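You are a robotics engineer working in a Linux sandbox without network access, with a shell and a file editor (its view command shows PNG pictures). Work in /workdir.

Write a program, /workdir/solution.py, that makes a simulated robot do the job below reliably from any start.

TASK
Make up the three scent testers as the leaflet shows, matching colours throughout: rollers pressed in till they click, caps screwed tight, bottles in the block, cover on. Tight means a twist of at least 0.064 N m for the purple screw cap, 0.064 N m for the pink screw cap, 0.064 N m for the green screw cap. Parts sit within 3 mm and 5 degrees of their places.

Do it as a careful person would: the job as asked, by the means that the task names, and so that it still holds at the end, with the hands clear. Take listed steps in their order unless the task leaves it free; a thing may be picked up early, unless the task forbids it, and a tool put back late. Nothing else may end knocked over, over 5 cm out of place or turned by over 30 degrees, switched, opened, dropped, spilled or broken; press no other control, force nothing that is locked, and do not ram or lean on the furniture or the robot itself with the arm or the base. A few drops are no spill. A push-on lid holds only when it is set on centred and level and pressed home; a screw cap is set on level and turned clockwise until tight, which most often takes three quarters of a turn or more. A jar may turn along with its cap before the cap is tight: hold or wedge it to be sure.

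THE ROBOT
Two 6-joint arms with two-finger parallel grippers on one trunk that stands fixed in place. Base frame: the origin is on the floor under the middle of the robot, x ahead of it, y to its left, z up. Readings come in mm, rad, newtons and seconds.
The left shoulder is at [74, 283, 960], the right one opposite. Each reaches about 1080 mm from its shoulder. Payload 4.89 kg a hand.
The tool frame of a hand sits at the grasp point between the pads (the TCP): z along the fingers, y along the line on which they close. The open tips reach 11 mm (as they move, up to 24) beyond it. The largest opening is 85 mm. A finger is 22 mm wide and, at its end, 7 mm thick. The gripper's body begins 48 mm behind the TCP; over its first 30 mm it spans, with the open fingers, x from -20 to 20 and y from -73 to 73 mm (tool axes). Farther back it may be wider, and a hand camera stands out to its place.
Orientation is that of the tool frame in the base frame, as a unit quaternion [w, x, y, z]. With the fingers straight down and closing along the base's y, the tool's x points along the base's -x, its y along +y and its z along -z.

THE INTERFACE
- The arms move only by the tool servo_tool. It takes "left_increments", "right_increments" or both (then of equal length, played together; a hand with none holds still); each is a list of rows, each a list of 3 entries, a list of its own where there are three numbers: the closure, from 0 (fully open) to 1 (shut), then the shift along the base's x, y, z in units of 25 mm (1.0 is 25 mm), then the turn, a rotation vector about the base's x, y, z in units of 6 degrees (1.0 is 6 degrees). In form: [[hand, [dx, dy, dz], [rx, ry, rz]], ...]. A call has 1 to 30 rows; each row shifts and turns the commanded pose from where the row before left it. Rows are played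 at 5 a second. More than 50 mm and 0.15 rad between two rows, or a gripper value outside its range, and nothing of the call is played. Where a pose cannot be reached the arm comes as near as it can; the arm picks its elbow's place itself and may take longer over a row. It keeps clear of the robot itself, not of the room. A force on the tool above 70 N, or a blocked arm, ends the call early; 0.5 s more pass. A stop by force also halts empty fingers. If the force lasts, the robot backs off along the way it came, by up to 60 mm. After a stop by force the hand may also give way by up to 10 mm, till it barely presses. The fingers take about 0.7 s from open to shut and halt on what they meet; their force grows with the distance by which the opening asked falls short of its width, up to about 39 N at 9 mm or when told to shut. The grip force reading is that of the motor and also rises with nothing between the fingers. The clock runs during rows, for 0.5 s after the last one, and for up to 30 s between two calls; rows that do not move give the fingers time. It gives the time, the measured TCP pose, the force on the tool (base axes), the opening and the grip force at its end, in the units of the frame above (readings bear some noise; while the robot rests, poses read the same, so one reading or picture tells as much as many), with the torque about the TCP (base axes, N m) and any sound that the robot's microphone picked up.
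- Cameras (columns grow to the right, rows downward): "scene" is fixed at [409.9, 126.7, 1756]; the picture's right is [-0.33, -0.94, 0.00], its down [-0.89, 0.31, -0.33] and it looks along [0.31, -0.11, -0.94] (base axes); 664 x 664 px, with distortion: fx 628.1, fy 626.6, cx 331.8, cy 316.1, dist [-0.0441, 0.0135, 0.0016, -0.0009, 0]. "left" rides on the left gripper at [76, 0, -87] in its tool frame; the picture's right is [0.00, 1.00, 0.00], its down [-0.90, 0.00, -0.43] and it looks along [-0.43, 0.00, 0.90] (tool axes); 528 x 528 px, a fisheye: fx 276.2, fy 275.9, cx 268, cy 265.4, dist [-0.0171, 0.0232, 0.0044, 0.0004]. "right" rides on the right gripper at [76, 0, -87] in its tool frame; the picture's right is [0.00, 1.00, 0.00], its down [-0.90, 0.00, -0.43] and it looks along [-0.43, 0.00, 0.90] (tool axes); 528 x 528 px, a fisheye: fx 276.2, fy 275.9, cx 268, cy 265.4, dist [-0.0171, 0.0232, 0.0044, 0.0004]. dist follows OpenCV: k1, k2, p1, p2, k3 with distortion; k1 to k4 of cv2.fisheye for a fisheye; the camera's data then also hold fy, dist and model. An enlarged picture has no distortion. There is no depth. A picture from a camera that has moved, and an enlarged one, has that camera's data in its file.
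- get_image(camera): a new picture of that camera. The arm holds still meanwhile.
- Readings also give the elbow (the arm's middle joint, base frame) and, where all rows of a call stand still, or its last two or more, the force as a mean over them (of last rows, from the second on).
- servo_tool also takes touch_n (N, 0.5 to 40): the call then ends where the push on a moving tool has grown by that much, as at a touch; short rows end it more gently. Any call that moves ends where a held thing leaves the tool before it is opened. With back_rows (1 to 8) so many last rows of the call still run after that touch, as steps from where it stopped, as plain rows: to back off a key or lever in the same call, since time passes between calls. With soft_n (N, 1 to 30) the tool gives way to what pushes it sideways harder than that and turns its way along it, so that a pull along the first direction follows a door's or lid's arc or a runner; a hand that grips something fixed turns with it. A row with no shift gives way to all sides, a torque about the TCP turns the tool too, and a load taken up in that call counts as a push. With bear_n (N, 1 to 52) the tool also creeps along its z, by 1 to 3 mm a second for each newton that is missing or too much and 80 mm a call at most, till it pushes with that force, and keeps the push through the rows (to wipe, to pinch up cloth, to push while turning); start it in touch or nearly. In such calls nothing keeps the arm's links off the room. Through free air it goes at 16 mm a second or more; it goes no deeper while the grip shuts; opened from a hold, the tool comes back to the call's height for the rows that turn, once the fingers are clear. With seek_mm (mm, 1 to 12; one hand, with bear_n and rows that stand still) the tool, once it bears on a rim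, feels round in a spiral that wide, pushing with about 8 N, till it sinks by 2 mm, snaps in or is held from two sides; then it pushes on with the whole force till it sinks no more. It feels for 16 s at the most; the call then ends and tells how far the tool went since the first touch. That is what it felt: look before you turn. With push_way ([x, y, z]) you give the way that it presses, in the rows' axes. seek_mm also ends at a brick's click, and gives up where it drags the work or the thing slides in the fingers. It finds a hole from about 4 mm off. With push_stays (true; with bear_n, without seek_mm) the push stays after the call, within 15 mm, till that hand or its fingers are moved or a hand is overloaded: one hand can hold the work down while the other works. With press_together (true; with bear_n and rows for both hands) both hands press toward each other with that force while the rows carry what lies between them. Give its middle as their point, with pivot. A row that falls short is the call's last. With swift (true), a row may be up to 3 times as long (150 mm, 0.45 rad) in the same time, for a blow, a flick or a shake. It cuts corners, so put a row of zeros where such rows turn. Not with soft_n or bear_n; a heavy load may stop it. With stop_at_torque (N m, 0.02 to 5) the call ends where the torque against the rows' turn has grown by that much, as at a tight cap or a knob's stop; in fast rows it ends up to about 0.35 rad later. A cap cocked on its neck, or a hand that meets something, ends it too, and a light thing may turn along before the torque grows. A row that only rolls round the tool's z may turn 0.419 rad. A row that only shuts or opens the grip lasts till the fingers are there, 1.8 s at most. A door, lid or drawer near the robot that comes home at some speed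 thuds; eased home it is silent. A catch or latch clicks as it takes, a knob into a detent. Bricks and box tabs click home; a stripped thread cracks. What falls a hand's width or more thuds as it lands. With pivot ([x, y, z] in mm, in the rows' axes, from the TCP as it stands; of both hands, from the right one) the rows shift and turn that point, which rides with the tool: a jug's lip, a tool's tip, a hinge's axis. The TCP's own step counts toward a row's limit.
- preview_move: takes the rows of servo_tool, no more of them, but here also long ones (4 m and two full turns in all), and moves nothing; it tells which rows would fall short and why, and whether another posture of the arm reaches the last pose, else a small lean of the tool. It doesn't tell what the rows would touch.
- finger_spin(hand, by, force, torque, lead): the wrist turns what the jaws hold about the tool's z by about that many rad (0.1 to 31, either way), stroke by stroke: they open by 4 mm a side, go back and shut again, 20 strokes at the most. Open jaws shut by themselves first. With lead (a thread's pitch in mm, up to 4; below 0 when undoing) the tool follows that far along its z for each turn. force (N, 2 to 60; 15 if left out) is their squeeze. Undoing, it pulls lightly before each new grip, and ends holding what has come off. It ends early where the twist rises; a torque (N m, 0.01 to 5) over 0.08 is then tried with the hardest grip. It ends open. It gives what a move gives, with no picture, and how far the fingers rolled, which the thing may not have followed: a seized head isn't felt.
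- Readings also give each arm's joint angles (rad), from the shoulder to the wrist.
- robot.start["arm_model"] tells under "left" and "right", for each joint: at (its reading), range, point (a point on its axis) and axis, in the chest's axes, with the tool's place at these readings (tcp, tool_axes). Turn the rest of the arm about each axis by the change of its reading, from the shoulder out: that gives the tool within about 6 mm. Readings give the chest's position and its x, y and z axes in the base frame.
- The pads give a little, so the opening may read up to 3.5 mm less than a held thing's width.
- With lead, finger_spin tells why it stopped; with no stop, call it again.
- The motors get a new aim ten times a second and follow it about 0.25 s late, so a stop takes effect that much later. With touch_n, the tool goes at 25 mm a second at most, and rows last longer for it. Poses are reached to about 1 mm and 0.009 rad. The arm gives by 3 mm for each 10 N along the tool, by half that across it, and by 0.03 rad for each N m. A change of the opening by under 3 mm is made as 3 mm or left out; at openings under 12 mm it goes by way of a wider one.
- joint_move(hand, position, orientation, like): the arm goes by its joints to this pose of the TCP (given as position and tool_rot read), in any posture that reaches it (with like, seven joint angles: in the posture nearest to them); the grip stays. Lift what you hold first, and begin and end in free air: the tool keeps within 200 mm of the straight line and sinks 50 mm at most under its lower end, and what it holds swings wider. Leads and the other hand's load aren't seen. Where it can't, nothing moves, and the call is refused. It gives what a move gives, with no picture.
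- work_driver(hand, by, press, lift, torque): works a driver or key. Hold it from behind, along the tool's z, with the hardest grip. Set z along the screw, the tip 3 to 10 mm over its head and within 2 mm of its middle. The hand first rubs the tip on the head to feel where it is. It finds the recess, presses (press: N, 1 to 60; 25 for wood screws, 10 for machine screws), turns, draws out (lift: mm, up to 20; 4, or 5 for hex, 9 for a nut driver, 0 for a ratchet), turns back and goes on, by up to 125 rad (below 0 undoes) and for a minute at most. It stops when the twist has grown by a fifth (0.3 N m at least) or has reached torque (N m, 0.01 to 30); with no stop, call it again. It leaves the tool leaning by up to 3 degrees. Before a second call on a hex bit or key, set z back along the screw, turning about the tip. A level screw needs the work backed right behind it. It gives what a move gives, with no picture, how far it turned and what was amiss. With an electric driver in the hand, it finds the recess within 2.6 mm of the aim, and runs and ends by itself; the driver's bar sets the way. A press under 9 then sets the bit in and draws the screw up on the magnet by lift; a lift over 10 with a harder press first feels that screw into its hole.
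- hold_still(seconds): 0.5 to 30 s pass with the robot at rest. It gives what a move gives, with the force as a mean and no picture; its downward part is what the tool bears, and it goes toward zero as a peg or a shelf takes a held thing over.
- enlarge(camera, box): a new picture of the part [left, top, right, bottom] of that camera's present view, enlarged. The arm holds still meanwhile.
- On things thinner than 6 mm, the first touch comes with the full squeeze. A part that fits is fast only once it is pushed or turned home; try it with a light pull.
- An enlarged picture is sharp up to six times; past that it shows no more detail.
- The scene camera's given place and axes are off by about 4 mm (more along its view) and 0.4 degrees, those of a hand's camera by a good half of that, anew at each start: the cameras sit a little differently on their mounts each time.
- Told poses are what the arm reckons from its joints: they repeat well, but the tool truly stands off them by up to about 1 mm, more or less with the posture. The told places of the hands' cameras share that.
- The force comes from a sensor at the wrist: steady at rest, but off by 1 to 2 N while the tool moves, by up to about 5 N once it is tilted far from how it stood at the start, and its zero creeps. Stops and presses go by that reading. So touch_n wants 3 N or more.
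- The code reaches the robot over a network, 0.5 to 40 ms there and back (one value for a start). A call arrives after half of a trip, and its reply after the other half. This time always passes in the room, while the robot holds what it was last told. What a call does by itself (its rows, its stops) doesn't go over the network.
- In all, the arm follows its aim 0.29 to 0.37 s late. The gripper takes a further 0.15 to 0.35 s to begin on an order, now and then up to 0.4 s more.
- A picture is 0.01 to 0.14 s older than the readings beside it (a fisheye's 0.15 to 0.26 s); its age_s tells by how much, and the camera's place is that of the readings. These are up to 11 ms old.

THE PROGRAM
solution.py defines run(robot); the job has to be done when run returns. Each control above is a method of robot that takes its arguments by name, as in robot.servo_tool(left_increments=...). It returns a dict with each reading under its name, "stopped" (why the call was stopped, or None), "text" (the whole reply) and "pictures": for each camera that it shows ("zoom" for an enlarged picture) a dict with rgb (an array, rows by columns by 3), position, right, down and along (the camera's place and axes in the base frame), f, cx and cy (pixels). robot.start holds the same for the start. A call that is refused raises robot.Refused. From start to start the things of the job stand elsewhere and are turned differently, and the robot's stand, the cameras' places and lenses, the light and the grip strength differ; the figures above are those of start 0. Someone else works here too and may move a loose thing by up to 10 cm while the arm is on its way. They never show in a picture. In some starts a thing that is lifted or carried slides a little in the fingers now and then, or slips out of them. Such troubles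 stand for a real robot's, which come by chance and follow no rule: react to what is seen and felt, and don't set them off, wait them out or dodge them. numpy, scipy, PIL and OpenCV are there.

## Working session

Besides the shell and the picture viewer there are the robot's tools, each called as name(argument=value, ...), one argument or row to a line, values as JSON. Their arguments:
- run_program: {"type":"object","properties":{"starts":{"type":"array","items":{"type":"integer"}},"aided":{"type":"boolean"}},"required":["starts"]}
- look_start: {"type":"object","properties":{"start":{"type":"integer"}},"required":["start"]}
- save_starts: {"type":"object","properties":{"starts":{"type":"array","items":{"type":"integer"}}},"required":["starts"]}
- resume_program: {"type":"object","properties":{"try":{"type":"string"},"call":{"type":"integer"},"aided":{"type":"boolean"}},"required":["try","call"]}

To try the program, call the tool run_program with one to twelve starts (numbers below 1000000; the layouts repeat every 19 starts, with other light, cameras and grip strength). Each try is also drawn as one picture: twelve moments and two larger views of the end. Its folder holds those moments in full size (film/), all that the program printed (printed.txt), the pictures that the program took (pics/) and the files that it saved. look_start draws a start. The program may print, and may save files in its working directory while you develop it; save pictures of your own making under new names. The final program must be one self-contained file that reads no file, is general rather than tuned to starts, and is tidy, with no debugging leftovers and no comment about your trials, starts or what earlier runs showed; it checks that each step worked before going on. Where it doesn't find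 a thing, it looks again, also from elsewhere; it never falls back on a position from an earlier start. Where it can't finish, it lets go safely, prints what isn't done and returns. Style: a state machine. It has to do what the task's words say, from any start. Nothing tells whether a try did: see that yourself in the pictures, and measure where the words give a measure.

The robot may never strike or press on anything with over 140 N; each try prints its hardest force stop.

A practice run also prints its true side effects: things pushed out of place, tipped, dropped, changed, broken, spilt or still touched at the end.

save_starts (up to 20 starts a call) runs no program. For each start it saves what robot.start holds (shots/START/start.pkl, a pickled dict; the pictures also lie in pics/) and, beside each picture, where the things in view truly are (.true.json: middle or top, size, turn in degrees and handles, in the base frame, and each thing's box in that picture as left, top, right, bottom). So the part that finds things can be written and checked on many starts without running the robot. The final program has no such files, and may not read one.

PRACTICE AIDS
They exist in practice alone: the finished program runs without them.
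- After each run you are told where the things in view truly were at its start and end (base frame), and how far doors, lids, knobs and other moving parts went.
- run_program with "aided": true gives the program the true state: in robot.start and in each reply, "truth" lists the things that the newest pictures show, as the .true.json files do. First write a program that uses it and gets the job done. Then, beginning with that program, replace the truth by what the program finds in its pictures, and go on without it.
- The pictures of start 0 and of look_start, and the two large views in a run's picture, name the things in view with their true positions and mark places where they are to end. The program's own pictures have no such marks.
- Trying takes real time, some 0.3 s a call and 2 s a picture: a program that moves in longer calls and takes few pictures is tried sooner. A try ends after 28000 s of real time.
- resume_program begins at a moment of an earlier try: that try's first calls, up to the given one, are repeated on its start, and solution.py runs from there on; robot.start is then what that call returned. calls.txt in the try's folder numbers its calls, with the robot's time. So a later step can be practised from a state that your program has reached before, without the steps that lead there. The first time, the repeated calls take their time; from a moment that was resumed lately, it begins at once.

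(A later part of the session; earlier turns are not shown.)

View /tmp/a.png

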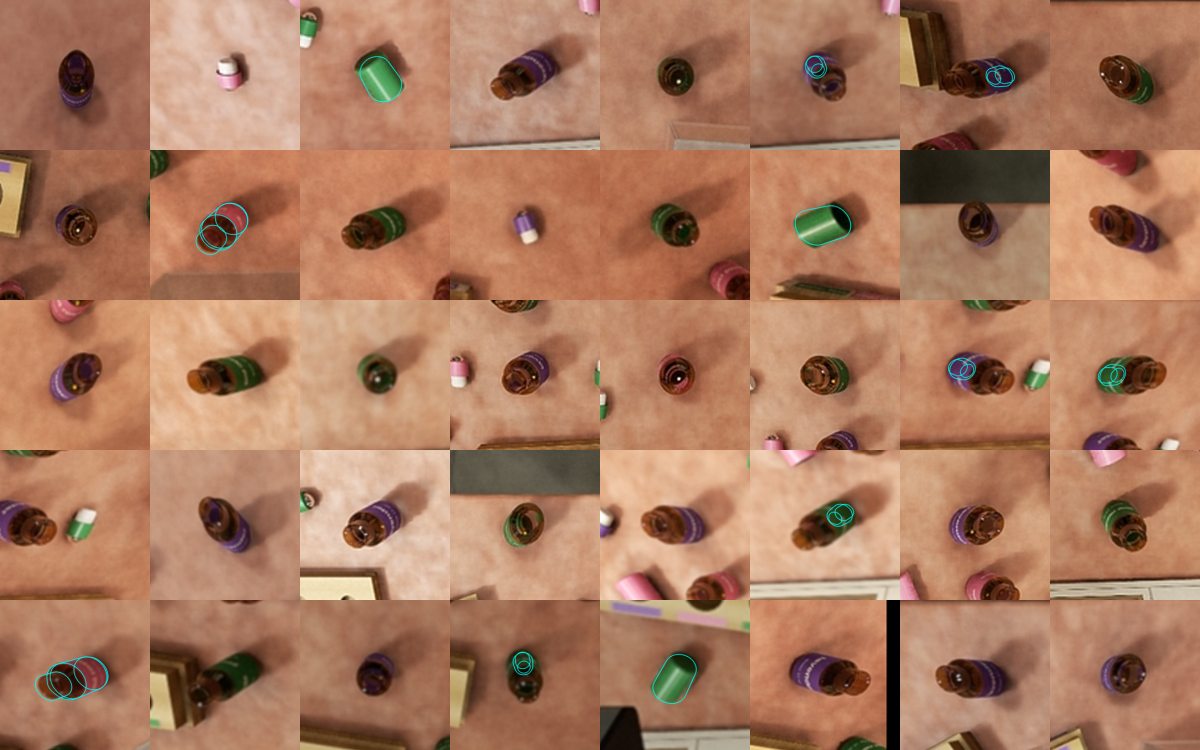

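```bash
cd /workdir; ls; ls src dev; wc -l src/*; cat src/a_geometry.py
```

```text
dev
mont.py
pics
runs
shots
solution.py
src
start0
dev:
c1.py
cal.pkl
cal.py
cal2.pkl
cal2.py
col.pkl
col.py
col2.py
col3.py
ds.py
e1.py
e10.py
e11.py
e12.py
e2.py
e3.py
e4.py
e5.py
e6.py
e7.py
e8.py
e9.py
haze.py
lib0.py
meas.py
p1.py
p2.py
p3.py
t1.py
t2.py
t3.py
t4.py
truth.pkl

src:
a_geometry.py
b_hand.py
c_vision.py
d_arm.py
e_planning.py
  232 src/a_geometry.py
   91 src/b_hand.py
  345 src/c_vision.py
  108 src/d_arm.py
  320 src/e_planning.py
 1096 total
"""Make up three scent testers: bottles into the block, rollers pressed in, caps screwed tight, cover on.

Lengths are in mm, angles in rad and places in the robot's base frame unless said otherwise.
A part's own frame has its origin at its foot and z upward, as the part stands when assembled.
"""
import itertools
from collections import Counter, namedtuple
from contextlib import contextmanager
from functools import cached_property, lru_cache

import cv2
import numpy as np
from scipy.optimize import least_squares
from scipy.spatial.distance import cdist
from scipy.spatial.transform import Rotation

DEG = np.pi / 180
UP = np.array([0.0, 0.0, 1.0])
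BENCH = 750.0                           # height of the bench top
COLOURS = ("purple", "pink", "green")   # in the order of the block's holes


class Trouble(Exception):
    """A step did not go as it should."""


# ---------------------------------------------------------------------------------------------- geometry

def unit(v):
    return np.asarray(v, float) / max(np.linalg.norm(v), 1e-12)


def heading(angle):
    return np.array([np.cos(angle), np.sin(angle), 0.0])


def bearing(v):
    return np.arctan2(v[1], v[0])


def wrap(angle):
    return (angle + np.pi) % (2 * np.pi) - np.pi


def turn(vector):
    return cv2.Rodrigues(np.asarray(vector, float))[0]


def turn_between(start, end):
    return Rotation.from_matrix(end @ start.T).as_rotvec()


def tool(azimuth, lean=0.0):
    """Tool axes with the camera's side toward the azimuth and the fingers swung from straight down toward it."""
    x = np.cos(lean) * heading(azimuth) + np.sin(lean) * UP
    z = np.sin(lean) * heading(azimuth) - np.cos(lean) * UP
    return np.column_stack([x, heading(azimuth - np.pi / 2), z])


class Pose:
    """A place p with axes R."""

    def __init__(self, p=(0, 0, 0), R=np.eye(3)):
        self.p, self.R = np.array(p, float), R

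    def __matmul__(self, other):
        return Pose(self.at(other.p), self.R @ other.R)

    def inverse(self):
        return Pose(-self.p @ self.R, self.R.T)

    def at(self, points):
        return self.p + np.asarray(points, float) @ self.R.T

    def local(self, points):
        return (np.asarray(points, float) - self.p) @ self.R

    def moved(self, shift):
        return Pose(self.p + shift, self.R)

    def backed(self, distance):
        return self.moved(-distance * self.R[:, 2])

    def lifted_to(self, height):
        return self.moved(UP * max(height - self.p[2], 0))

    def varied(self, x):
        """Shifted by x[:3] and turned by x[3:] in its own axes."""
        return self @ Pose(x[:3], turn(x[3:]))


def upright(place, yaw=0.0, height=BENCH):
    return Pose([place[0], place[1], height], turn(yaw * UP))


def box(x, y, z):
    return np.array(list(itertools.product(x, y, z)), float)


def rings(*profile):
    """Points round the z axis for each (height, radius)."""
    angles = np.arange(0, 360, 12) * DEG
    return np.concatenate([np.column_stack([r * np.cos(angles), r * np.sin(angles), np.full(len(angles), z)])
                           for z, r in profile])


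def shell(x, y, z, spacing):
    """Points over the sides and top of a box, as balls (x, y, z, radius) without size."""
    points = box(*(np.linspace(a, b, int((b - a) / spacing) + 2) for a, b in (x, y, z)))
    outer = np.isin(points[:, 0], x) | np.isin(points[:, 1], y) | (points[:, 2] == z[1])
    return np.column_stack([points[outer], np.zeros(outer.sum())])


def beads(*spans):
    """Balls (x, y, z, radius) that fill each stretch (from, to, radius) of the z axis."""
    return np.array([[0, 0, z, r] for a, b, r in spans
                     for z in np.linspace(a + r / 2, b - r / 2, int((b - a) / r * 1.5) + 1)])


# ---------------------------------------------------------------------------------------------- the parts

BLOCK_TOP, HOLE_FLOOR, HOLE_PITCH, COVER_SEAT = 30.0, 8.0, 42.0, 16.0   # heights over the block's foot
MOUTH, ROLLER_SEAT, CAP_REST, CAP_HOME = 58.0, 50.0, 51.0, 46.5         # heights over a bottle's foot
STRIP_Y = -19.3                                                         # the block's colour marks, beside its holes
LEAFLET_WIDTH = 330.0

# size: length, width, height; skin: convex pieces with their look ("own" is the part's colour); bulk: balls
Shape = namedtuple("Shape", "size skin bulk")
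SHAPES = {
    "bottle": Shape((25, 25, 58),
                    [("glass", rings((0, 12), (3, 12.5))), ("own", rings((3, 12.6), (34, 12.6))),
                     ("glass", rings((34, 12.5), (38, 12.5), (45, 8.3))), ("glass", rings((45, 8.3), (58, 8.3)))],
                    beads((0, 40, 12.5), (44, 56, 8.3))),
    "roller": Shape((15, 15, 23.4),
                    [("pale", rings((0, 4.8), (1, 5.5), (8, 5.5))), ("own", rings((8, 7.5), (18, 6.7), (19.5, 5.4))),
                     (None, rings((19.5, 4.7), (21.8, 3.7), (23.4, 1)))],
                    beads((0, 8, 5.5), (8, 20, 7.5))),
    "cap": Shape((23, 23, 31), [("own", rings((0, 11.5), (29.7, 11.5), (31, 10.2)))], beads((2, 29, 11.7))),
    "block": Shape((144, 54, 30),
                   [(colour, box((x - 16, x + 16), (STRIP_Y - 3, STRIP_Y + 3), (BLOCK_TOP,)))
                    for colour, x in zip(COLOURS, (-HOLE_PITCH, 0, HOLE_PITCH))],
                   np.vstack([shell((-72, 72), (-27, 27), (4, 16), 12), shell((-68, 68), (-23, 23), (22, 30), 9)])),
    "cover": Shape((144, 54, 78), [], shell((-72, 72), (-27, 27), (0, 78), 12)),
    "rack": Shape((125, 44, 13), [], shell((-62.5, 62.5), (-22, 22), (5, 13), 9)),
}
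SUNK = {"bottle": BLOCK_TOP - HOLE_FLOOR, "roller": MOUTH - ROLLER_SEAT}   # how much of a seated part is out of sight

# low: how far over the part's foot the fingers end; width: gripped; opening: to go round it;
# leans of the tool against the part's axis: to take it standing, to take it lying, and only to set it elsewhere
Grip = namedtuple("Grip", "low width opening standing lying makeshift")
GRIPS = {
    "bottle": Grip(46, 16.3, 30, (0, 15, 30), (76, 62, 50), (90, -90)),
    "tester": Grip(CAP_HOME + 19, 22.4, 31, (0,), (76, 62, 50), (90, -90)),
    "body": Grip(8, 24.8, 50, (78,), (), ()),
    "roller": Grip(7.5, 13.9, 22, (0,), (78, 74), (94, -94, 106, -106, -82)),
    "cap": Grip(5, 22.4, 31, (0, 20), (72, 60, 48), (90, -90, 112, -112, -68)),
    "cover": Grip(58, 54, 74, (0, 12, -12, 22, -22), (), ()),
    "block": Grip(20, 50, 68, (0, 12, -12, 22, -22), (), ()),
    "rack": Grip(3, 44, 56, (0, 12, -12), (), ()),
}


class Thing:
    """A part that rests on the bench or rides on a base (another part or a hand); its pose is None while unknown."""

    def __init__(self, kind, colour=None):
        self.kind, self.colour, self.shape, self.grip = kind, colour, SHAPES[kind], GRIPS[kind]
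        self.base, self.offset, self.riders = None, None, []

    def __str__(self):
        return f"{self.colour} {self.kind}" if self.colour else self.kind

    @property
    def pose(self):
        return self.offset if self.base is None else self.base.pose and self.base.pose @ self.offset

    @property
    def middle(self):
        return self.pose.at(UP * self.shape.size[2] / 2)

    @property
    def lying(self):
        return abs(self.pose.R[2, 2]) < 0.5

    def put(self, pose, base=None):
        if self.base:
            self.base.riders.remove(self)
        if base:
            base.riders.append(self)
        self.base, self.offset = base, base.pose.inverse() @ pose if base else pose

    def group(self):
        return [self] + [part for rider in self.riders for part in rider.group()]

    def corners(self):
        x, y, z = self.shape.size
        return self.pose.at(box((-x / 2, x / 2), (-y / 2, y / 2), (0, z)))

    def pieces(self):
        seated = isinstance(self.base, Thing)
        if seated and self.kind == "roller" and len(self.base.riders) > 1:
            return []
        floor, pose = [-np.inf, -np.inf, SUNK.get(self.kind, 0) * seated], self.pose
        return [(self.colour if look == "own" else look, pose.at(np.maximum(points, floor)))
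                for look, points in self.shape.skin]

    def balls(self):
        return np.column_stack([self.pose.at(self.shape.bulk[:, :3]), self.shape.bulk[:, 3]])


def lying_pose(kind, place, yaw):
    """A round part on its side with its middle over the place and its top end toward the yaw."""
    width, _, length = SHAPES[kind].size
    axes = turn(yaw * UP) @ turn([0, (94 if kind == "roller" else 90) * DEG, 0])
    return Pose([place[0], place[1], BENCH + width / 2 - 0.3 * (kind == "roller")], axes).backed(length / 2)


def resting_poses(kind, place):
    """The ways in which a round part may rest at a place: a list of lying poses and one of standing poses."""
    lying = [lying_pose(kind, place, yaw) for yaw in np.arange(0, 360, 30) * DEG]
    return [pose.moved(10 * pose.R[:, 2] * (kind == "bottle")) for pose in lying], [upright(place)]


@contextmanager
def in_thought(things):
    """Lets things be moved about for a while and then puts them back as they were."""
    before = [(thing.base, thing.offset, list(thing.riders)) for thing in things]
    try:
        yield
    finally:
        for thing, state in zip(things, before):
            thing.base, thing.offset, thing.riders = state
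```

```bash
cd /workdir; cat src/b_hand.py; cat src/d_arm.py
```

```text
# ---------------------------------------------------------------------------------------------- the robot's build

SIDES = {"left": 1, "right": -1}
CAMERA = Pose([75.7, 0, -87.3], np.array([[0, -0.9029, -0.4299], [1, 0, 0], [0, -0.4299, 0.9029]]))
FISHEYE_F, FISHEYE_CENTRE, FISHEYE_SIZE = 276.0, np.array([266.0, 265.0]), 528
OPEN = 85.0
REACH = 807.0           # from the shoulder to the wrist, with the elbow still a little bent
ROLL_LIMIT = 3.02

Posture = namedtuple("Posture", "slack out roll flat joints")


def tip_reach(width):
    """How far the fingertips stand beyond the TCP at this opening."""
    return np.sqrt(57.15 ** 2 - (width / 2 - 5.9) ** 2) - 32.85


def finger_boxes(width):
    """Lower and upper corners, in tool axes, of the boxes that make up the finger on the +y side."""
    y, tip = width / 2, tip_reach(width)
    return np.array([[[-11, y, tip - 38], [11, y + 7, tip]],
                     [[-8, y, tip - 38], [8, y + 14, tip - 7]],
                     [[-20, y + 2, -42], [20, min(y + 38, 73), tip - 38]],
                     [[-20, 14, -100], [20, 67 + width / 14, -42]]])


@lru_cache(maxsize=None)
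def hand_boxes(width):
    """The boxes of the whole hand: both fingers from their tips back, then palm, body, camera and plug."""
    finger = finger_boxes(width)
    body = [[[-20, -14, -75], [20, 14, -48]], [[-36, -36, -100], [36, 36, -75]],
            [[38, -16, -127], [101, 16, -85]], [[-55, -20, -124], [-30, 20, -84]]]
    return np.concatenate([np.stack([finger, np.sort(finger * [1, -1, 1], axis=1)], 1).reshape(-1, 2, 3), body])


@lru_cache(maxsize=None)
def hand_corners(width):
    return np.array([box(*limits.T) for limits in hand_boxes(width)])


def in_sight(pose, width, points):
    """Which points the camera of a hand at this pose sees past the fingers and what they hold."""
    rays = pose.local(points) - CAMERA.p
    boxes = np.concatenate([hand_boxes(int(width))[:9], hand_boxes(0)[:2]])
    crossings = (boxes - CAMERA.p) / (rays[:, None, None] + 1e-9)
    hidden = (np.maximum(crossings.min(2).max(2), 0) < np.minimum(crossings.max(2).min(2), 1)).any(1)
    return ~hidden & (rays @ CAMERA.R[:, 2] > np.cos(0.8) * np.linalg.norm(rays, axis=1))


def posture(side, pose):
    """The arm at a tool pose: reach to spare and its direction, wrist roll, nearness to the flat wrist, joint places."""
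    shoulder = np.array([60, 420 * side, 960.0])
    z = pose.R[:, 2]
    wrist = pose.p - 242 * z
    span = wrist - shoulder
    out = heading(bearing(span) + side * np.arcsin(min(134 / np.hypot(span[0], span[1]), 1)))
    link = unit((z @ out) * UP - z[2] * out)
    knuckle = wrist - 100 * link
    r, h = (knuckle - shoulder) @ out, knuckle[2] - shoulder[2]
    rise = np.arctan2(h, r) + np.arccos(min((r * r + h * h + 425 ** 2 - 392 ** 2) / (850 * np.hypot(r, h)), 1))
    elbow = shoulder + 425 * (np.cos(rise) * out + np.sin(rise) * UP)
    joints = [pose.p - 125 * z, wrist - 15 * z, knuckle - 15 * link, shoulder + r * out + h * UP, elbow]
    return Posture(np.sqrt(REACH ** 2 - h * h) - r, out, np.arctan2(link @ pose.R[:, 1], -link @ pose.R[:, 0]),
                   abs(z[1] * out[0] - z[0] * out[1]), np.array(joints))


def link_balls(joints):
    """Balls that cover the arm from behind the gripper to the elbow."""
    return np.vstack([np.column_stack([np.linspace(a, b, count), np.full(count, radius)])
                      for a, b, count, radius in zip(joints, joints[1:], (4, 4, 4, 10), (42, 46, 48, 52))])


def coordinates(side, pose):
    """Place, azimuth, slant and lean of a tool pose, with the azimuth counted along the wrist's range."""
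    angles = Rotation.from_matrix(pose.R @ tool(0).T).as_euler("ZXY")
    near = np.pi - posture(side, pose).roll
    return np.array([*pose.p, near + wrap(angles[0] - near), *angles[1:]])


def within_reach(side, numbers):
    """The tool pose with these coordinates, drawn in and turned back as far as the arm's length and wrist ask."""
    def pose(azimuth):
        return Pose(numbers[:3], Rotation.from_euler("ZXY", [azimuth, *numbers[4:]]).as_matrix() @ tool(0))

    out = bearing(posture(side, pose(numbers[3])).out)
    dead = np.arctan2(np.tan(np.pi - ROLL_LIMIT + 0.03), np.cos(numbers[5]))
    turned = pose(np.clip(numbers[3], out + dead, out + 2 * np.pi - dead))
    arm = posture(side, turned)
    return turned.moved(arm.out * min(arm.slack + 2, 0))


# ---------------------------------------------------------------------------------------------- moving

STILL = (np.zeros(3), np.zeros(3))
STRIDE, STRIDE_ANGLE = 42.0, 0.14   # the most that one row shifts and turns


class Arm:
    """One arm with its hand and camera."""

    def __init__(self, robot, name):
        self.robot, self.name, self.side = robot, name, SIDES[name]
        self.home = Pose([480, 450 * self.side, 1050], tool(np.pi))
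        self.mount, self.riders = CAMERA, []
        self.closure, self.steady, self.sounds = 0.0, True, []
        self.note(robot.start)

    @property
    def load(self):
        return self.riders[0] if self.riders else None

    def note(self, reply):
        axes = Rotation.from_quat(np.roll(reply[f"{self.name}_tool_rot"], -1)).as_matrix()
        self.pose = Pose(reply[f"{self.name}_position"], axes)
        self.width = reply[f"{self.name}_grip_width"]
        self.force = np.array(reply[f"{self.name}_force"])
        self.twist = reply[f"{self.name}_ft_torque"][2]
        if reply.get("heard"):
            self.sounds.append(str(reply["heard"]))

    def balls(self):
        hand = self.pose.at(np.vstack([box(*np.linspace(*limits, 3).T) for limits in hand_boxes(int(self.width))]))
        return np.vstack([link_balls(posture(self.side, self.pose).joints), np.insert(hand, 3, 6, axis=1)])

    def play(self, steps, **options):
        """Run steps (shift, turn); gives why they were stopped, or None. A load that got away is trouble."""
        rows = [[self.closure, (shift / 25).tolist(), (angle / (6 * DEG)).tolist()] for shift, angle in steps]
        self.steady = len(steps) > 1 and steps[-1] is steps[-2] is STILL
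        for first in range(0, len(rows), 30):
            reply = self.robot.servo_tool(**{f"{self.name}_increments": rows[first:first + 30]}, **options)
            self.note(reply)
            load = self.load
            if load and self.width < load.grip.width / 2:
                load.put(None)
                raise Trouble(f"the {load} slipped out of the fingers")
            if reply["stopped"]:
                self.steady = False
                return reply["stopped"]
        return None

    def steps(self, poses, stride=STRIDE):
        steps = []
        for before, after in zip([self.pose, *poses], poses):
            shift, angle = after.p - before.p, turn_between(before.R, after.R)
            count = int(max(np.linalg.norm(shift) / stride, np.linalg.norm(angle) / STRIDE_ANGLE)) + 1
            steps += [(shift / count, angle / count)] * count
        return steps

    def follow(self, poses):
        """Pass through poses in free air and come to rest."""
        stopped = self.play(self.steps(poses) + [STILL, STILL])
        miss = np.linalg.norm(poses[-1].p - self.pose.p) + 100 * np.linalg.norm(turn_between(self.pose.R, poses[-1].R))
        if stopped or miss > 25:
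            raise Trouble(f"the {self.name} arm did not get through: {stopped or 'it fell short'}")

    def feel(self, goal, stride=3.0, touch=4.0):
        """Go straight to a pose unless something is touched; tells whether it was."""
        return bool(self.play(self.steps([goal], stride), touch_n=touch))

    def approach(self, goal):
        """Like feel, but slowing down and making up for its errors toward the end."""
        way = unit(goal.p - self.pose.p)
        for short, stride in ((10.4, 5.5), (5.2, 3.2), (0, 3.2)):
            if (goal.p - self.pose.p) @ way > short + 2 and self.feel(goal.moved(-short * way), stride):
                return True
        return False

    def bear(self, force, **options):
        """Push straight down."""
        return self.play([STILL] * 6, bear_n=force, **options)

    def open_to(self, width):
        self.closure = 1 - width / OPEN
        self.play([STILL])

    def picture(self, window):
        if not self.steady:
            self.play([STILL, STILL])
        return self.robot.enlarge(camera=self.name, box=[int(edge) for edge in window])["pictures"]["zoom"]

    def view(self, window):
        """An enlarged picture of a window of the camera's view, in which the hand itself is disregarded."""
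        picture = self.picture(window)
        axes = Rotation.from_matrix(np.column_stack([picture[key] for key in ("right", "down", "along")])).as_matrix()
        hand = Pose(self.pose.p, axes @ CAMERA.R.T)
        view = View(picture, hand @ self.mount)
        for corners in hand_corners(round(self.width))[:9]:
            view.hide(hand.at(corners))
        return view

    def look(self, point, radius):
        """A view of what lies within a radius of a point."""
        x, y, z = (self.pose @ self.mount).local(point)
        half = np.clip(FISHEYE_F * np.arctan(radius / np.linalg.norm([x, y, z])), 44, 170)
        centre = FISHEYE_CENTRE + FISHEYE_F * np.arctan2(np.hypot(x, y), z) * unit([x, y])
        centre = np.clip(centre, half, FISHEYE_SIZE - half)
        return self.view([*(centre - half), *(centre + half)])
```

```bash
cd /workdir; cat src/c_vision.py
```

```text
# ---------------------------------------------------------------------------------------------- seeing

HOLLOW = 0.2   # log contrast from which the end of a cap counts as open


def ramp(*values):
    """+1 where all the values are well over zero, -1 where one is well under."""
    return np.clip(np.minimum.reduce(values), -1, 1).astype(np.float32)


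class View:
    """An enlarged (distortion-free) picture, with the pose of its camera."""

    def __init__(self, picture, camera):
        self.rgb, self.f, self.camera = picture["rgb"], picture["f"], camera
        self.centre = np.array([picture["cx"], picture["cy"]])
        self.clear = np.ones(self.rgb.shape[:2], np.uint8)

    def project(self, points):
        v = self.camera.local(points)
        return self.centre + self.f * v[..., :2] / np.maximum(v[..., 2:], 1)

    def on_level(self, pixel, height):
        ray = self.camera.R @ np.append(pixel - self.centre, self.f)
        return self.camera.p + ray * (height - self.camera.p[2]) / min(ray[2], -1e-6)

    def shows(self, point):
        u, v = self.project(point).astype(int)
        return 0 <= v < self.clear.shape[0] and 0 <= u < self.clear.shape[1] and bool(self.clear[v, u])

    def hide(self, points):
        """Disregard what lies behind the convex body with these corners."""
        outline = cv2.convexHull(self.project(points).astype(np.int32))
        cv2.fillConvexPoly(self.clear, outline, 0)
        cv2.polylines(self.clear, [outline], True, 0, 5)

    def flatten(self, image, frame, half, step):
        """The image as it would lie in the xy plane of a frame, out to half each way; rows follow y."""
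        corners = np.array([[-1, -1], [1, -1], [1, 1], [-1, 1]], np.float32)
        pixels = self.project(frame.at(np.column_stack([corners * 40, np.zeros(4)]))).astype(np.float32)
        warp = cv2.getPerspectiveTransform((corners * 40 + half) / np.float32(step), pixels)
        return cv2.warpPerspective(image, warp, (int(2 * half / step),) * 2,
                                   flags=cv2.INTER_LINEAR | cv2.WARP_INVERSE_MAP, borderMode=cv2.BORDER_REPLICATE)

    @cached_property
    def tones(self):
        """Log ratios of red to green and of green to blue, and log brightness."""
        red, green, blue = cv2.split(np.log(cv2.GaussianBlur(self.rgb.astype(np.float32), (0, 0), 0.9) + 8))
        return red - green - 0.02, green - blue - 0.04, (red + green + blue) / 3

    @cached_property
    def warmth(self):
        """Log saturation toward the bench's own hue, which the clear cover lowers."""
        a, b, _ = self.tones
        return np.log(np.maximum(a + 0.6 * b, 0) + 0.08)

    @cached_property
    def looks(self):
        """For each look, a map from -1 (surely not) to +1 (surely so)."""
        a, b, light = self.tones
        bench = (a > 0.08) & (b > 0.3 * a) & (b < 1.2 * a) & (light > 4)
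        usual_warmth, usual_light = ((np.median(self.warmth[bench]), np.median(light[bench]))
                                     if bench.mean() > 0.03 else (-0.6, 4.9))
        green, violet, blue = (-a - 0.14) / 0.08, (0.2 * a - b - 0.07) / 0.06, (-b - 0.55 * a - 0.1) / 0.04
        plain = np.minimum(-green, -violet)
        maps = {"green": ramp(green, b / 0.05),
                "purple": ramp(violet, blue, (a + 0.02) / 0.05),
                "pink": ramp(violet, -blue, (a - 0.08) / 0.05),
                "wood": ramp((b - 1.25 * a - 0.04) / 0.05, (b - 0.16) / 0.05, plain, (a + 0.03) / 0.04),
                "pale": ramp((usual_warmth - 0.75 - self.warmth) / 0.25, plain, (light - usual_light + 1) / 0.2),
                "glass": 0.5 * ramp(np.maximum((usual_light - 0.7 - light) / 0.2, (b - 0.42) / 0.08), plain),
                "bench": ramp((a - 0.06) / 0.04, (1.3 * a - b) / 0.04, plain)}
        return {look: value * self.clear for look, value in maps.items()}

    def blobs(self, colour, least):
        """Centres of the patches of a colour with at least that many pixels."""
        mask = cv2.morphologyEx(np.uint8(self.looks[colour] > 0.3), cv2.MORPH_OPEN, np.ones((3, 3), np.uint8))
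        _, _, stats, centres = cv2.connectedComponentsWithStats(mask)
        return centres[1:][stats[1:, cv2.CC_STAT_AREA] >= least]

    def paint(self, pieces):
        """Lay convex pieces over the picture, the first on top; gives for each look [agreement, pixels]."""
        free, sums = self.clear.copy(), {}
        for look, points in pieces:
            pixels = self.project(points)
            left, top = np.maximum(pixels.min(0), 0).astype(int)
            right, bottom = np.minimum(pixels.max(0) + 2, free.shape[::-1]).astype(int)
            if right <= left or bottom <= top:
                continue
            window = free[top:bottom, left:right]
            mask = np.zeros_like(window)
            cv2.fillConvexPoly(mask, cv2.convexHull(np.int32((pixels - (left, top)) * 16)), 1, shift=4)
            mask &= window
            window -= mask
            if look:
                count = cv2.countNonZero(mask)
                mean = cv2.mean(self.looks[look][top:bottom, left:right], mask)[0]
                sums[look] = sums.get(look, 0) + np.array([mean * count, count])
        return sums

    def in_order(self, pieces):
        """Pieces from near to far, with those that lie flat on a surface last."""
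        return sorted(pieces, key=lambda piece: (np.ptp(piece[1][:, 2]) < 0.01,
                                                 np.linalg.norm(piece[1].mean(0) - self.camera.p)))

    def agreement(self, things, company=()):
        """For each look of the things, how well it is seen (-1 to 1), if their company leaves enough of it in sight."""
        pieces = [(look if part in things else None, points) for part in {*things, *company} for look, points in part.pieces()]
        pixel = np.linalg.norm(things[0].middle - self.camera.p) / self.f
        return {look: total / count for look, (total, count) in self.paint(self.in_order(pieces)).items()
                if count * pixel ** 2 > 25}

    def fit(self, pieces, frame, steps, finest):
        """Vary the pieces in the axes of a frame, by steps that shrink, till they explain the picture best.

        Gives the six numbers of the change, and the agreement summed in square mm."""
        local = [(look, frame.local(points)) for look, points in self.in_order(pieces)]

        def judge(x):
            varied = frame.varied(x)
            return sum(total for total, _ in self.paint([(look, varied.at(points)) for look, points in local]).values())

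        x, scale = np.zeros(6), 1.0
        best = judge(x)
        while scale >= finest:
            before = best
            for axis, sign in itertools.product(np.flatnonzero(steps), (1, -1)):
                for _ in range(3):
                    trial = x + np.eye(6)[axis] * sign * scale * steps[axis]
                    score = judge(trial)
                    if score <= best:
                        break
                    x, best = trial, score
            if best - before < 0.002 * abs(best) + 1:
                scale /= 2
        return x, best * (self.camera.local(frame.p)[2] / self.f) ** 2


def fit_edges(model, spread, reaches):
    """Find the six numbers x that lay straight edges on rising slopes of the pictures.

    model(x) lists (image, pixels on the edges, pixels further along them, pixels beside them on the high side).
    Gives x and the share of the points that have a slope right under them."""
    x = np.zeros(6)
    for reach in reaches:
        found, offsets = [], np.arange(-reach, reach + 0.1, 0.5)
        for image, on, further, beside in model(x):
            normal = (further - on)[:, ::-1] * [1, -1]
            normal *= (np.sign(np.sum((beside - on) * normal, 1)) / np.linalg.norm(normal, axis=1))[:, None]
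            track = np.float32(on[:, None] + offsets[:, None] * normal[:, None])
            profile = cv2.remap(image, track, None, cv2.INTER_LINEAR, borderMode=cv2.BORDER_REPLICATE)
            slope = cv2.GaussianBlur(np.gradient(profile, axis=1), (13, 5), 2, sigmaY=1)
            weight = np.maximum(slope - 0.7 * slope.max(1, keepdims=True), 0)
            weight *= abs(offsets - offsets[slope.argmax(1), None]) < 4
            seen = weight.sum(1) > 0
            found.append((on + (weight @ offsets / (weight.sum(1) + 1e-9))[:, None] * normal, normal, seen))

        def misses(x):
            return np.concatenate([np.sum((part[1] - edge) * normal, 1)[seen]
                                   for part, (edge, normal, seen) in zip(model(x), found)])

        x = least_squares(lambda x: np.append(misses(x) * 5 / reach, x / spread), x, loss="soft_l1", x_scale=spread).x
    return x, np.sum(abs(misses(x)) < 2) / sum(len(seen) for _, _, seen in found)


def edge_points(*edges):
    """Points on straight edges (from, to, outward, count), further along them, and beside them."""
    on = np.concatenate([np.linspace(a, b, n) for a, b, _, n in edges])
    along = np.concatenate([[unit(np.subtract(b, a))] * n for a, b, _, n in edges])
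    return np.array([on, on + along, on + np.concatenate([[out] * n for _, _, out, n in edges])])


def camera_mount(pictures):
    """The camera's true pose on the hand, from pictures of the open finger on the -y and on the +y side."""
    outline = edge_points(((9.5, 44, 9.85), (9.5, 47.8, 9.85), (0, 0, 1), 8),
                          ((-6, 42.66, 11), (6, 42.66, 11), (0, -1, 0), 14),
                          ((-11, 42.71, 4), (-11, 42.71, -22), (0, -1, 0), 24),
                          ((11, 49.27, 6.5), (11, 49.27, 3), (0, 1, 0), 6))
    reds = [np.float32(picture["rgb"][..., 0]) for picture in pictures]

    def model(x):
        return [(red, *View(picture, CAMERA.varied(x)).project(outline * [1, side, 1]))
                for red, picture, side in zip(reds, pictures, (-1, 1))]

    x, share = fit_edges(model, np.array([3, 3, 3, 0.005, 0.005, 0.005]), (60, 25, 10, 5))
    return CAMERA.varied(x), share


def find_rectangle(view, image, kind, near, half, allowed):
    """Search round a place for the top face of a box that is lower in the image than its surroundings.

    Gives the box's pose and the contrast along its outline, from 0 to 1."""
    length, width, height = SHAPES[kind].size
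    step, best = 2.0, (0.0, None)
    grid = np.stack(np.meshgrid(*[np.arange(int(2 * half / step)) * step - half] * 2, 0), -1)[:, :, 0]
    for yaw in np.arange(0, 180, 3) * DEG:
        frame = upright(near, yaw, BENCH + height)
        flat, score = view.flatten(image, frame, half, step), 0
        for axis, across, run in ((0, width, (int(length / step) | 1, 1)), (1, length, (1, int(width / step) | 1))):
            rise = cv2.blur(np.clip((np.roll(flat, -2, axis) - np.roll(flat, 2, axis)) / 0.3, -1, 1), run)
            shift = int(across / 2 / step)
            score = score + (np.roll(rise, -shift, axis) - np.roll(rise, shift, axis)) * (0.3, 0.2)[axis]
        score *= allowed(frame.at(grid))
        peak = np.unravel_index(score.argmax(), score.shape)
        if score[peak] > best[0]:
            best = score[peak], upright(frame.at(grid[peak]), yaw)
    return best[1], best[0]


def trace_cover(view, pose, spread):
    """The cover's pose refined from the outline of its top, and the share of that outline found."""
    x, y, z = np.array(SHAPES["cover"].size) / (2, 2, 1)
    end = np.sign(pose.local(view.camera.p)[0])
    outline = edge_points(*[((-x + 3, s * y, z), (x - 3, s * y, z), (0, s, 0), 40) for s in (-1, 1)],
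                          ((end * x, -y + 3, z), (end * x, y - 3, z), (end, 0, 0), 30))
    outline = outline[:, [view.shows(point) for point in pose.at(outline[0])]]
    if outline.shape[1] < 20:
        return pose, 0.0
    scale = view.f / np.linalg.norm(pose.at([0, 0, z]) - view.camera.p)
    change, share = fit_edges(lambda v: [(view.warmth, *view.project(pose.varied(v).at(outline)))],
                              np.maximum(spread, 1e-5), [max(mm * scale, 4) for mm in (7, 3, 1.2)])
    return pose.varied(change), share


def pieces_of(thing):
    return [piece for part in thing.group() for piece in part.pieces()]


def settle(view, thing, finest=0.03):
    """Slide and turn a thing on the bench till it fits the picture; gives the agreement in square mm."""
    frame = upright(thing.middle, bearing(thing.pose.R[:, 2 if thing.lying else 0]), thing.middle[2])
    yaw_step = 0.03 if thing.kind == "block" else 0.2 * thing.lying
    change, area = view.fit(pieces_of(thing), frame, (3, 3, 0, 0, 0, yaw_step), finest)
    thing.put(frame.varied(change) @ frame.inverse() @ thing.pose)
    return area


def is_seen(view, thing):
    """Whether the picture bears out a round part, or the block, where it is thought to be."""
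    shares = view.agreement(thing.group())
    if thing.kind == "block":
        seen = [shares[colour] for colour in COLOURS if colour in shares]
        return len(seen) > 1 and min(seen) > 0.1 and np.mean(seen) > 0.4
    return shares.get(thing.colour, -1) > 0.5 and shares.get("pale", 1) > 0 and shares.get("glass", 1) > 0


def best_fit(view, guesses, reach):
    """Of guesses (thing, pose), put that thing in place which, moved by less than a reach, is seen best; or give None."""
    best = 0, None, None
    for thing, pose in guesses:
        with in_thought([thing]):
            thing.put(pose)
            start, area = thing.middle, settle(view, thing, 0.12)
            if area > best[0] and np.linalg.norm(thing.middle - start) < reach and is_seen(view, thing):
                best = area, thing, thing.pose
    _, thing, pose = best
    if thing:
        thing.put(pose)
        settle(view, thing)
    return thing


def identify(view, things, place):
    """Put that one of some round parts in place which explains the picture near a place, and give it; or None."""
    def rough(thing, pose):
        with in_thought([thing]):
            thing.put(pose)
            return view.fit(pieces_of(thing), pose, np.zeros(6), 2)[1]

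    return best_fit(view, [(thing, pose) for thing in things for poses in resting_poses(thing.kind, place)
                           for pose in sorted(poses, key=lambda pose: rough(thing, pose))[-2:]], 16)


def find_block(view, block, allowed):
    """Put the block in place, going by purple and green patches that lie as far apart as its outer holes."""
    guesses = []
    for purple, green, (height, aside) in itertools.product(view.blobs("purple", 10), view.blobs("green", 10),
                                                            ((BLOCK_TOP, -STRIP_Y), (40, 0), (75, 0))):
        ends = np.array([view.on_level(pixel, BENCH + height) for pixel in (purple, green)])
        if abs(np.linalg.norm(ends[1] - ends[0]) - 2 * HOLE_PITCH) < 12 and allowed(ends).all():
            guesses.append((block, upright(ends.mean(0), bearing(ends[1] - ends[0])) @ Pose([0, aside, 0])))
    return best_fit(view, guesses, 25)


def end_contrast(view, cap):
    """Which end of a cap faces the camera (0 foot, 1 top) and how much darker than its rim its middle is; or None."""
    sight, axis = unit(view.camera.p - cap.middle), cap.pose.R[:, 2]
    if abs(sight @ axis) < 0.33:
        return None
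    end = int(sight @ axis > 0)
    across = unit(np.cross(axis, sight + [0.01, 0, 0]))
    offsets = box(np.linspace(-10.5, 10.5, 43), (-2, 0, 2), (0,))[:, :2] @ [across, np.cross(axis, across)]
    pixels = np.float32(view.project(cap.pose.at(UP * end * cap.shape.size[2]) + offsets))
    light = cv2.remap(view.tones[2], pixels[None], None, cv2.INTER_LINEAR).reshape(43, 3).mean(1)
    return end, min(light[:4].max(), light[-4:].max()) - np.median(light[8:-8])


def turn_over(cap):
    """Swap the two ends of a cap."""
    middle = Pose(cap.middle, cap.pose.R @ turn([np.pi, 0, 0]))
    cap.put(middle.backed(cap.shape.size[2] / 2))


def orient_cap(view, cap):
    """Turn a cap end for end if the picture shows its opening at the top end, or none at the foot."""
    facing = end_contrast(view, cap)
    if facing and facing[0] == (facing[1] > HOLLOW):
        turn_over(cap)


def slide_in_hand(view, hand, thing):
    """How far a held round part lies off its place across the line of sight (mm), and how far it tilts (rad)."""
    centre = thing.pose.at(UP * (thing.grip.low + 6))
    sight = unit(centre - view.camera.p)
    frame = Pose(centre, np.column_stack([np.cross(hand.R[:, 1], sight), hand.R[:, 1], sight]))
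    change, _ = view.fit(pieces_of(thing), frame, (1.5, 0.5, 0, 0, 0.06, 0), 0.06)
    return change[0], change[4]


def find_limits(views):
    """The x of the bench's near edge and the pose of the leaflet's foot, a long pale edge; or None."""
    step, half = 3.0, 600
    places = np.arange(int(2 * half / step)) * step - half

    def mosaic(images, frame):
        weights = [view.flatten(np.float32(np.pad(view.clear[1:-1, 1:-1], 1)), frame, half, step) for view in views]
        total = sum(view.flatten(image, frame, half, step) * w for view, image, w in zip(views, images, weights))
        return np.where(sum(weights) > 0.5, total, np.nan) / (sum(weights) + 1e-6)

    frame = upright((850, 0))
    bench = np.nan_to_num(mosaic([view.looks["bench"] for view in views], frame))[abs(places) < 350]
    edge = frame.p[0] + places[np.cumsum(np.median(bench, 0))[places < 100].argmin()]
    lines = []
    for yaw in np.arange(-12, 13) * DEG:
        frame = upright((edge + 300, 0), yaw)
        flat = mosaic([view.warmth for view in views], frame)
        fall = np.clip(np.nan_to_num(np.roll(flat, 2, 1) - np.roll(flat, -2, 1)) / 0.8, -1, 1)
        line = cv2.blur(fall, (1, int(LEAFLET_WIDTH / step))) * (abs(places) < 180)
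        merit = line - 0.002 * places - 0.002 * np.maximum(abs(places) - 150, 0)[:, None] - (line < 0.5)
        row, column = np.unravel_index(merit.argmax(), line.shape)
        lines.append((merit[row, column], line[row, column], upright(frame.at([places[column], places[row], 0]), yaw)))
    _, contrast, foot = max(lines, key=lambda line: line[0])
    return (edge, foot) if contrast >= 0.5 else None
```

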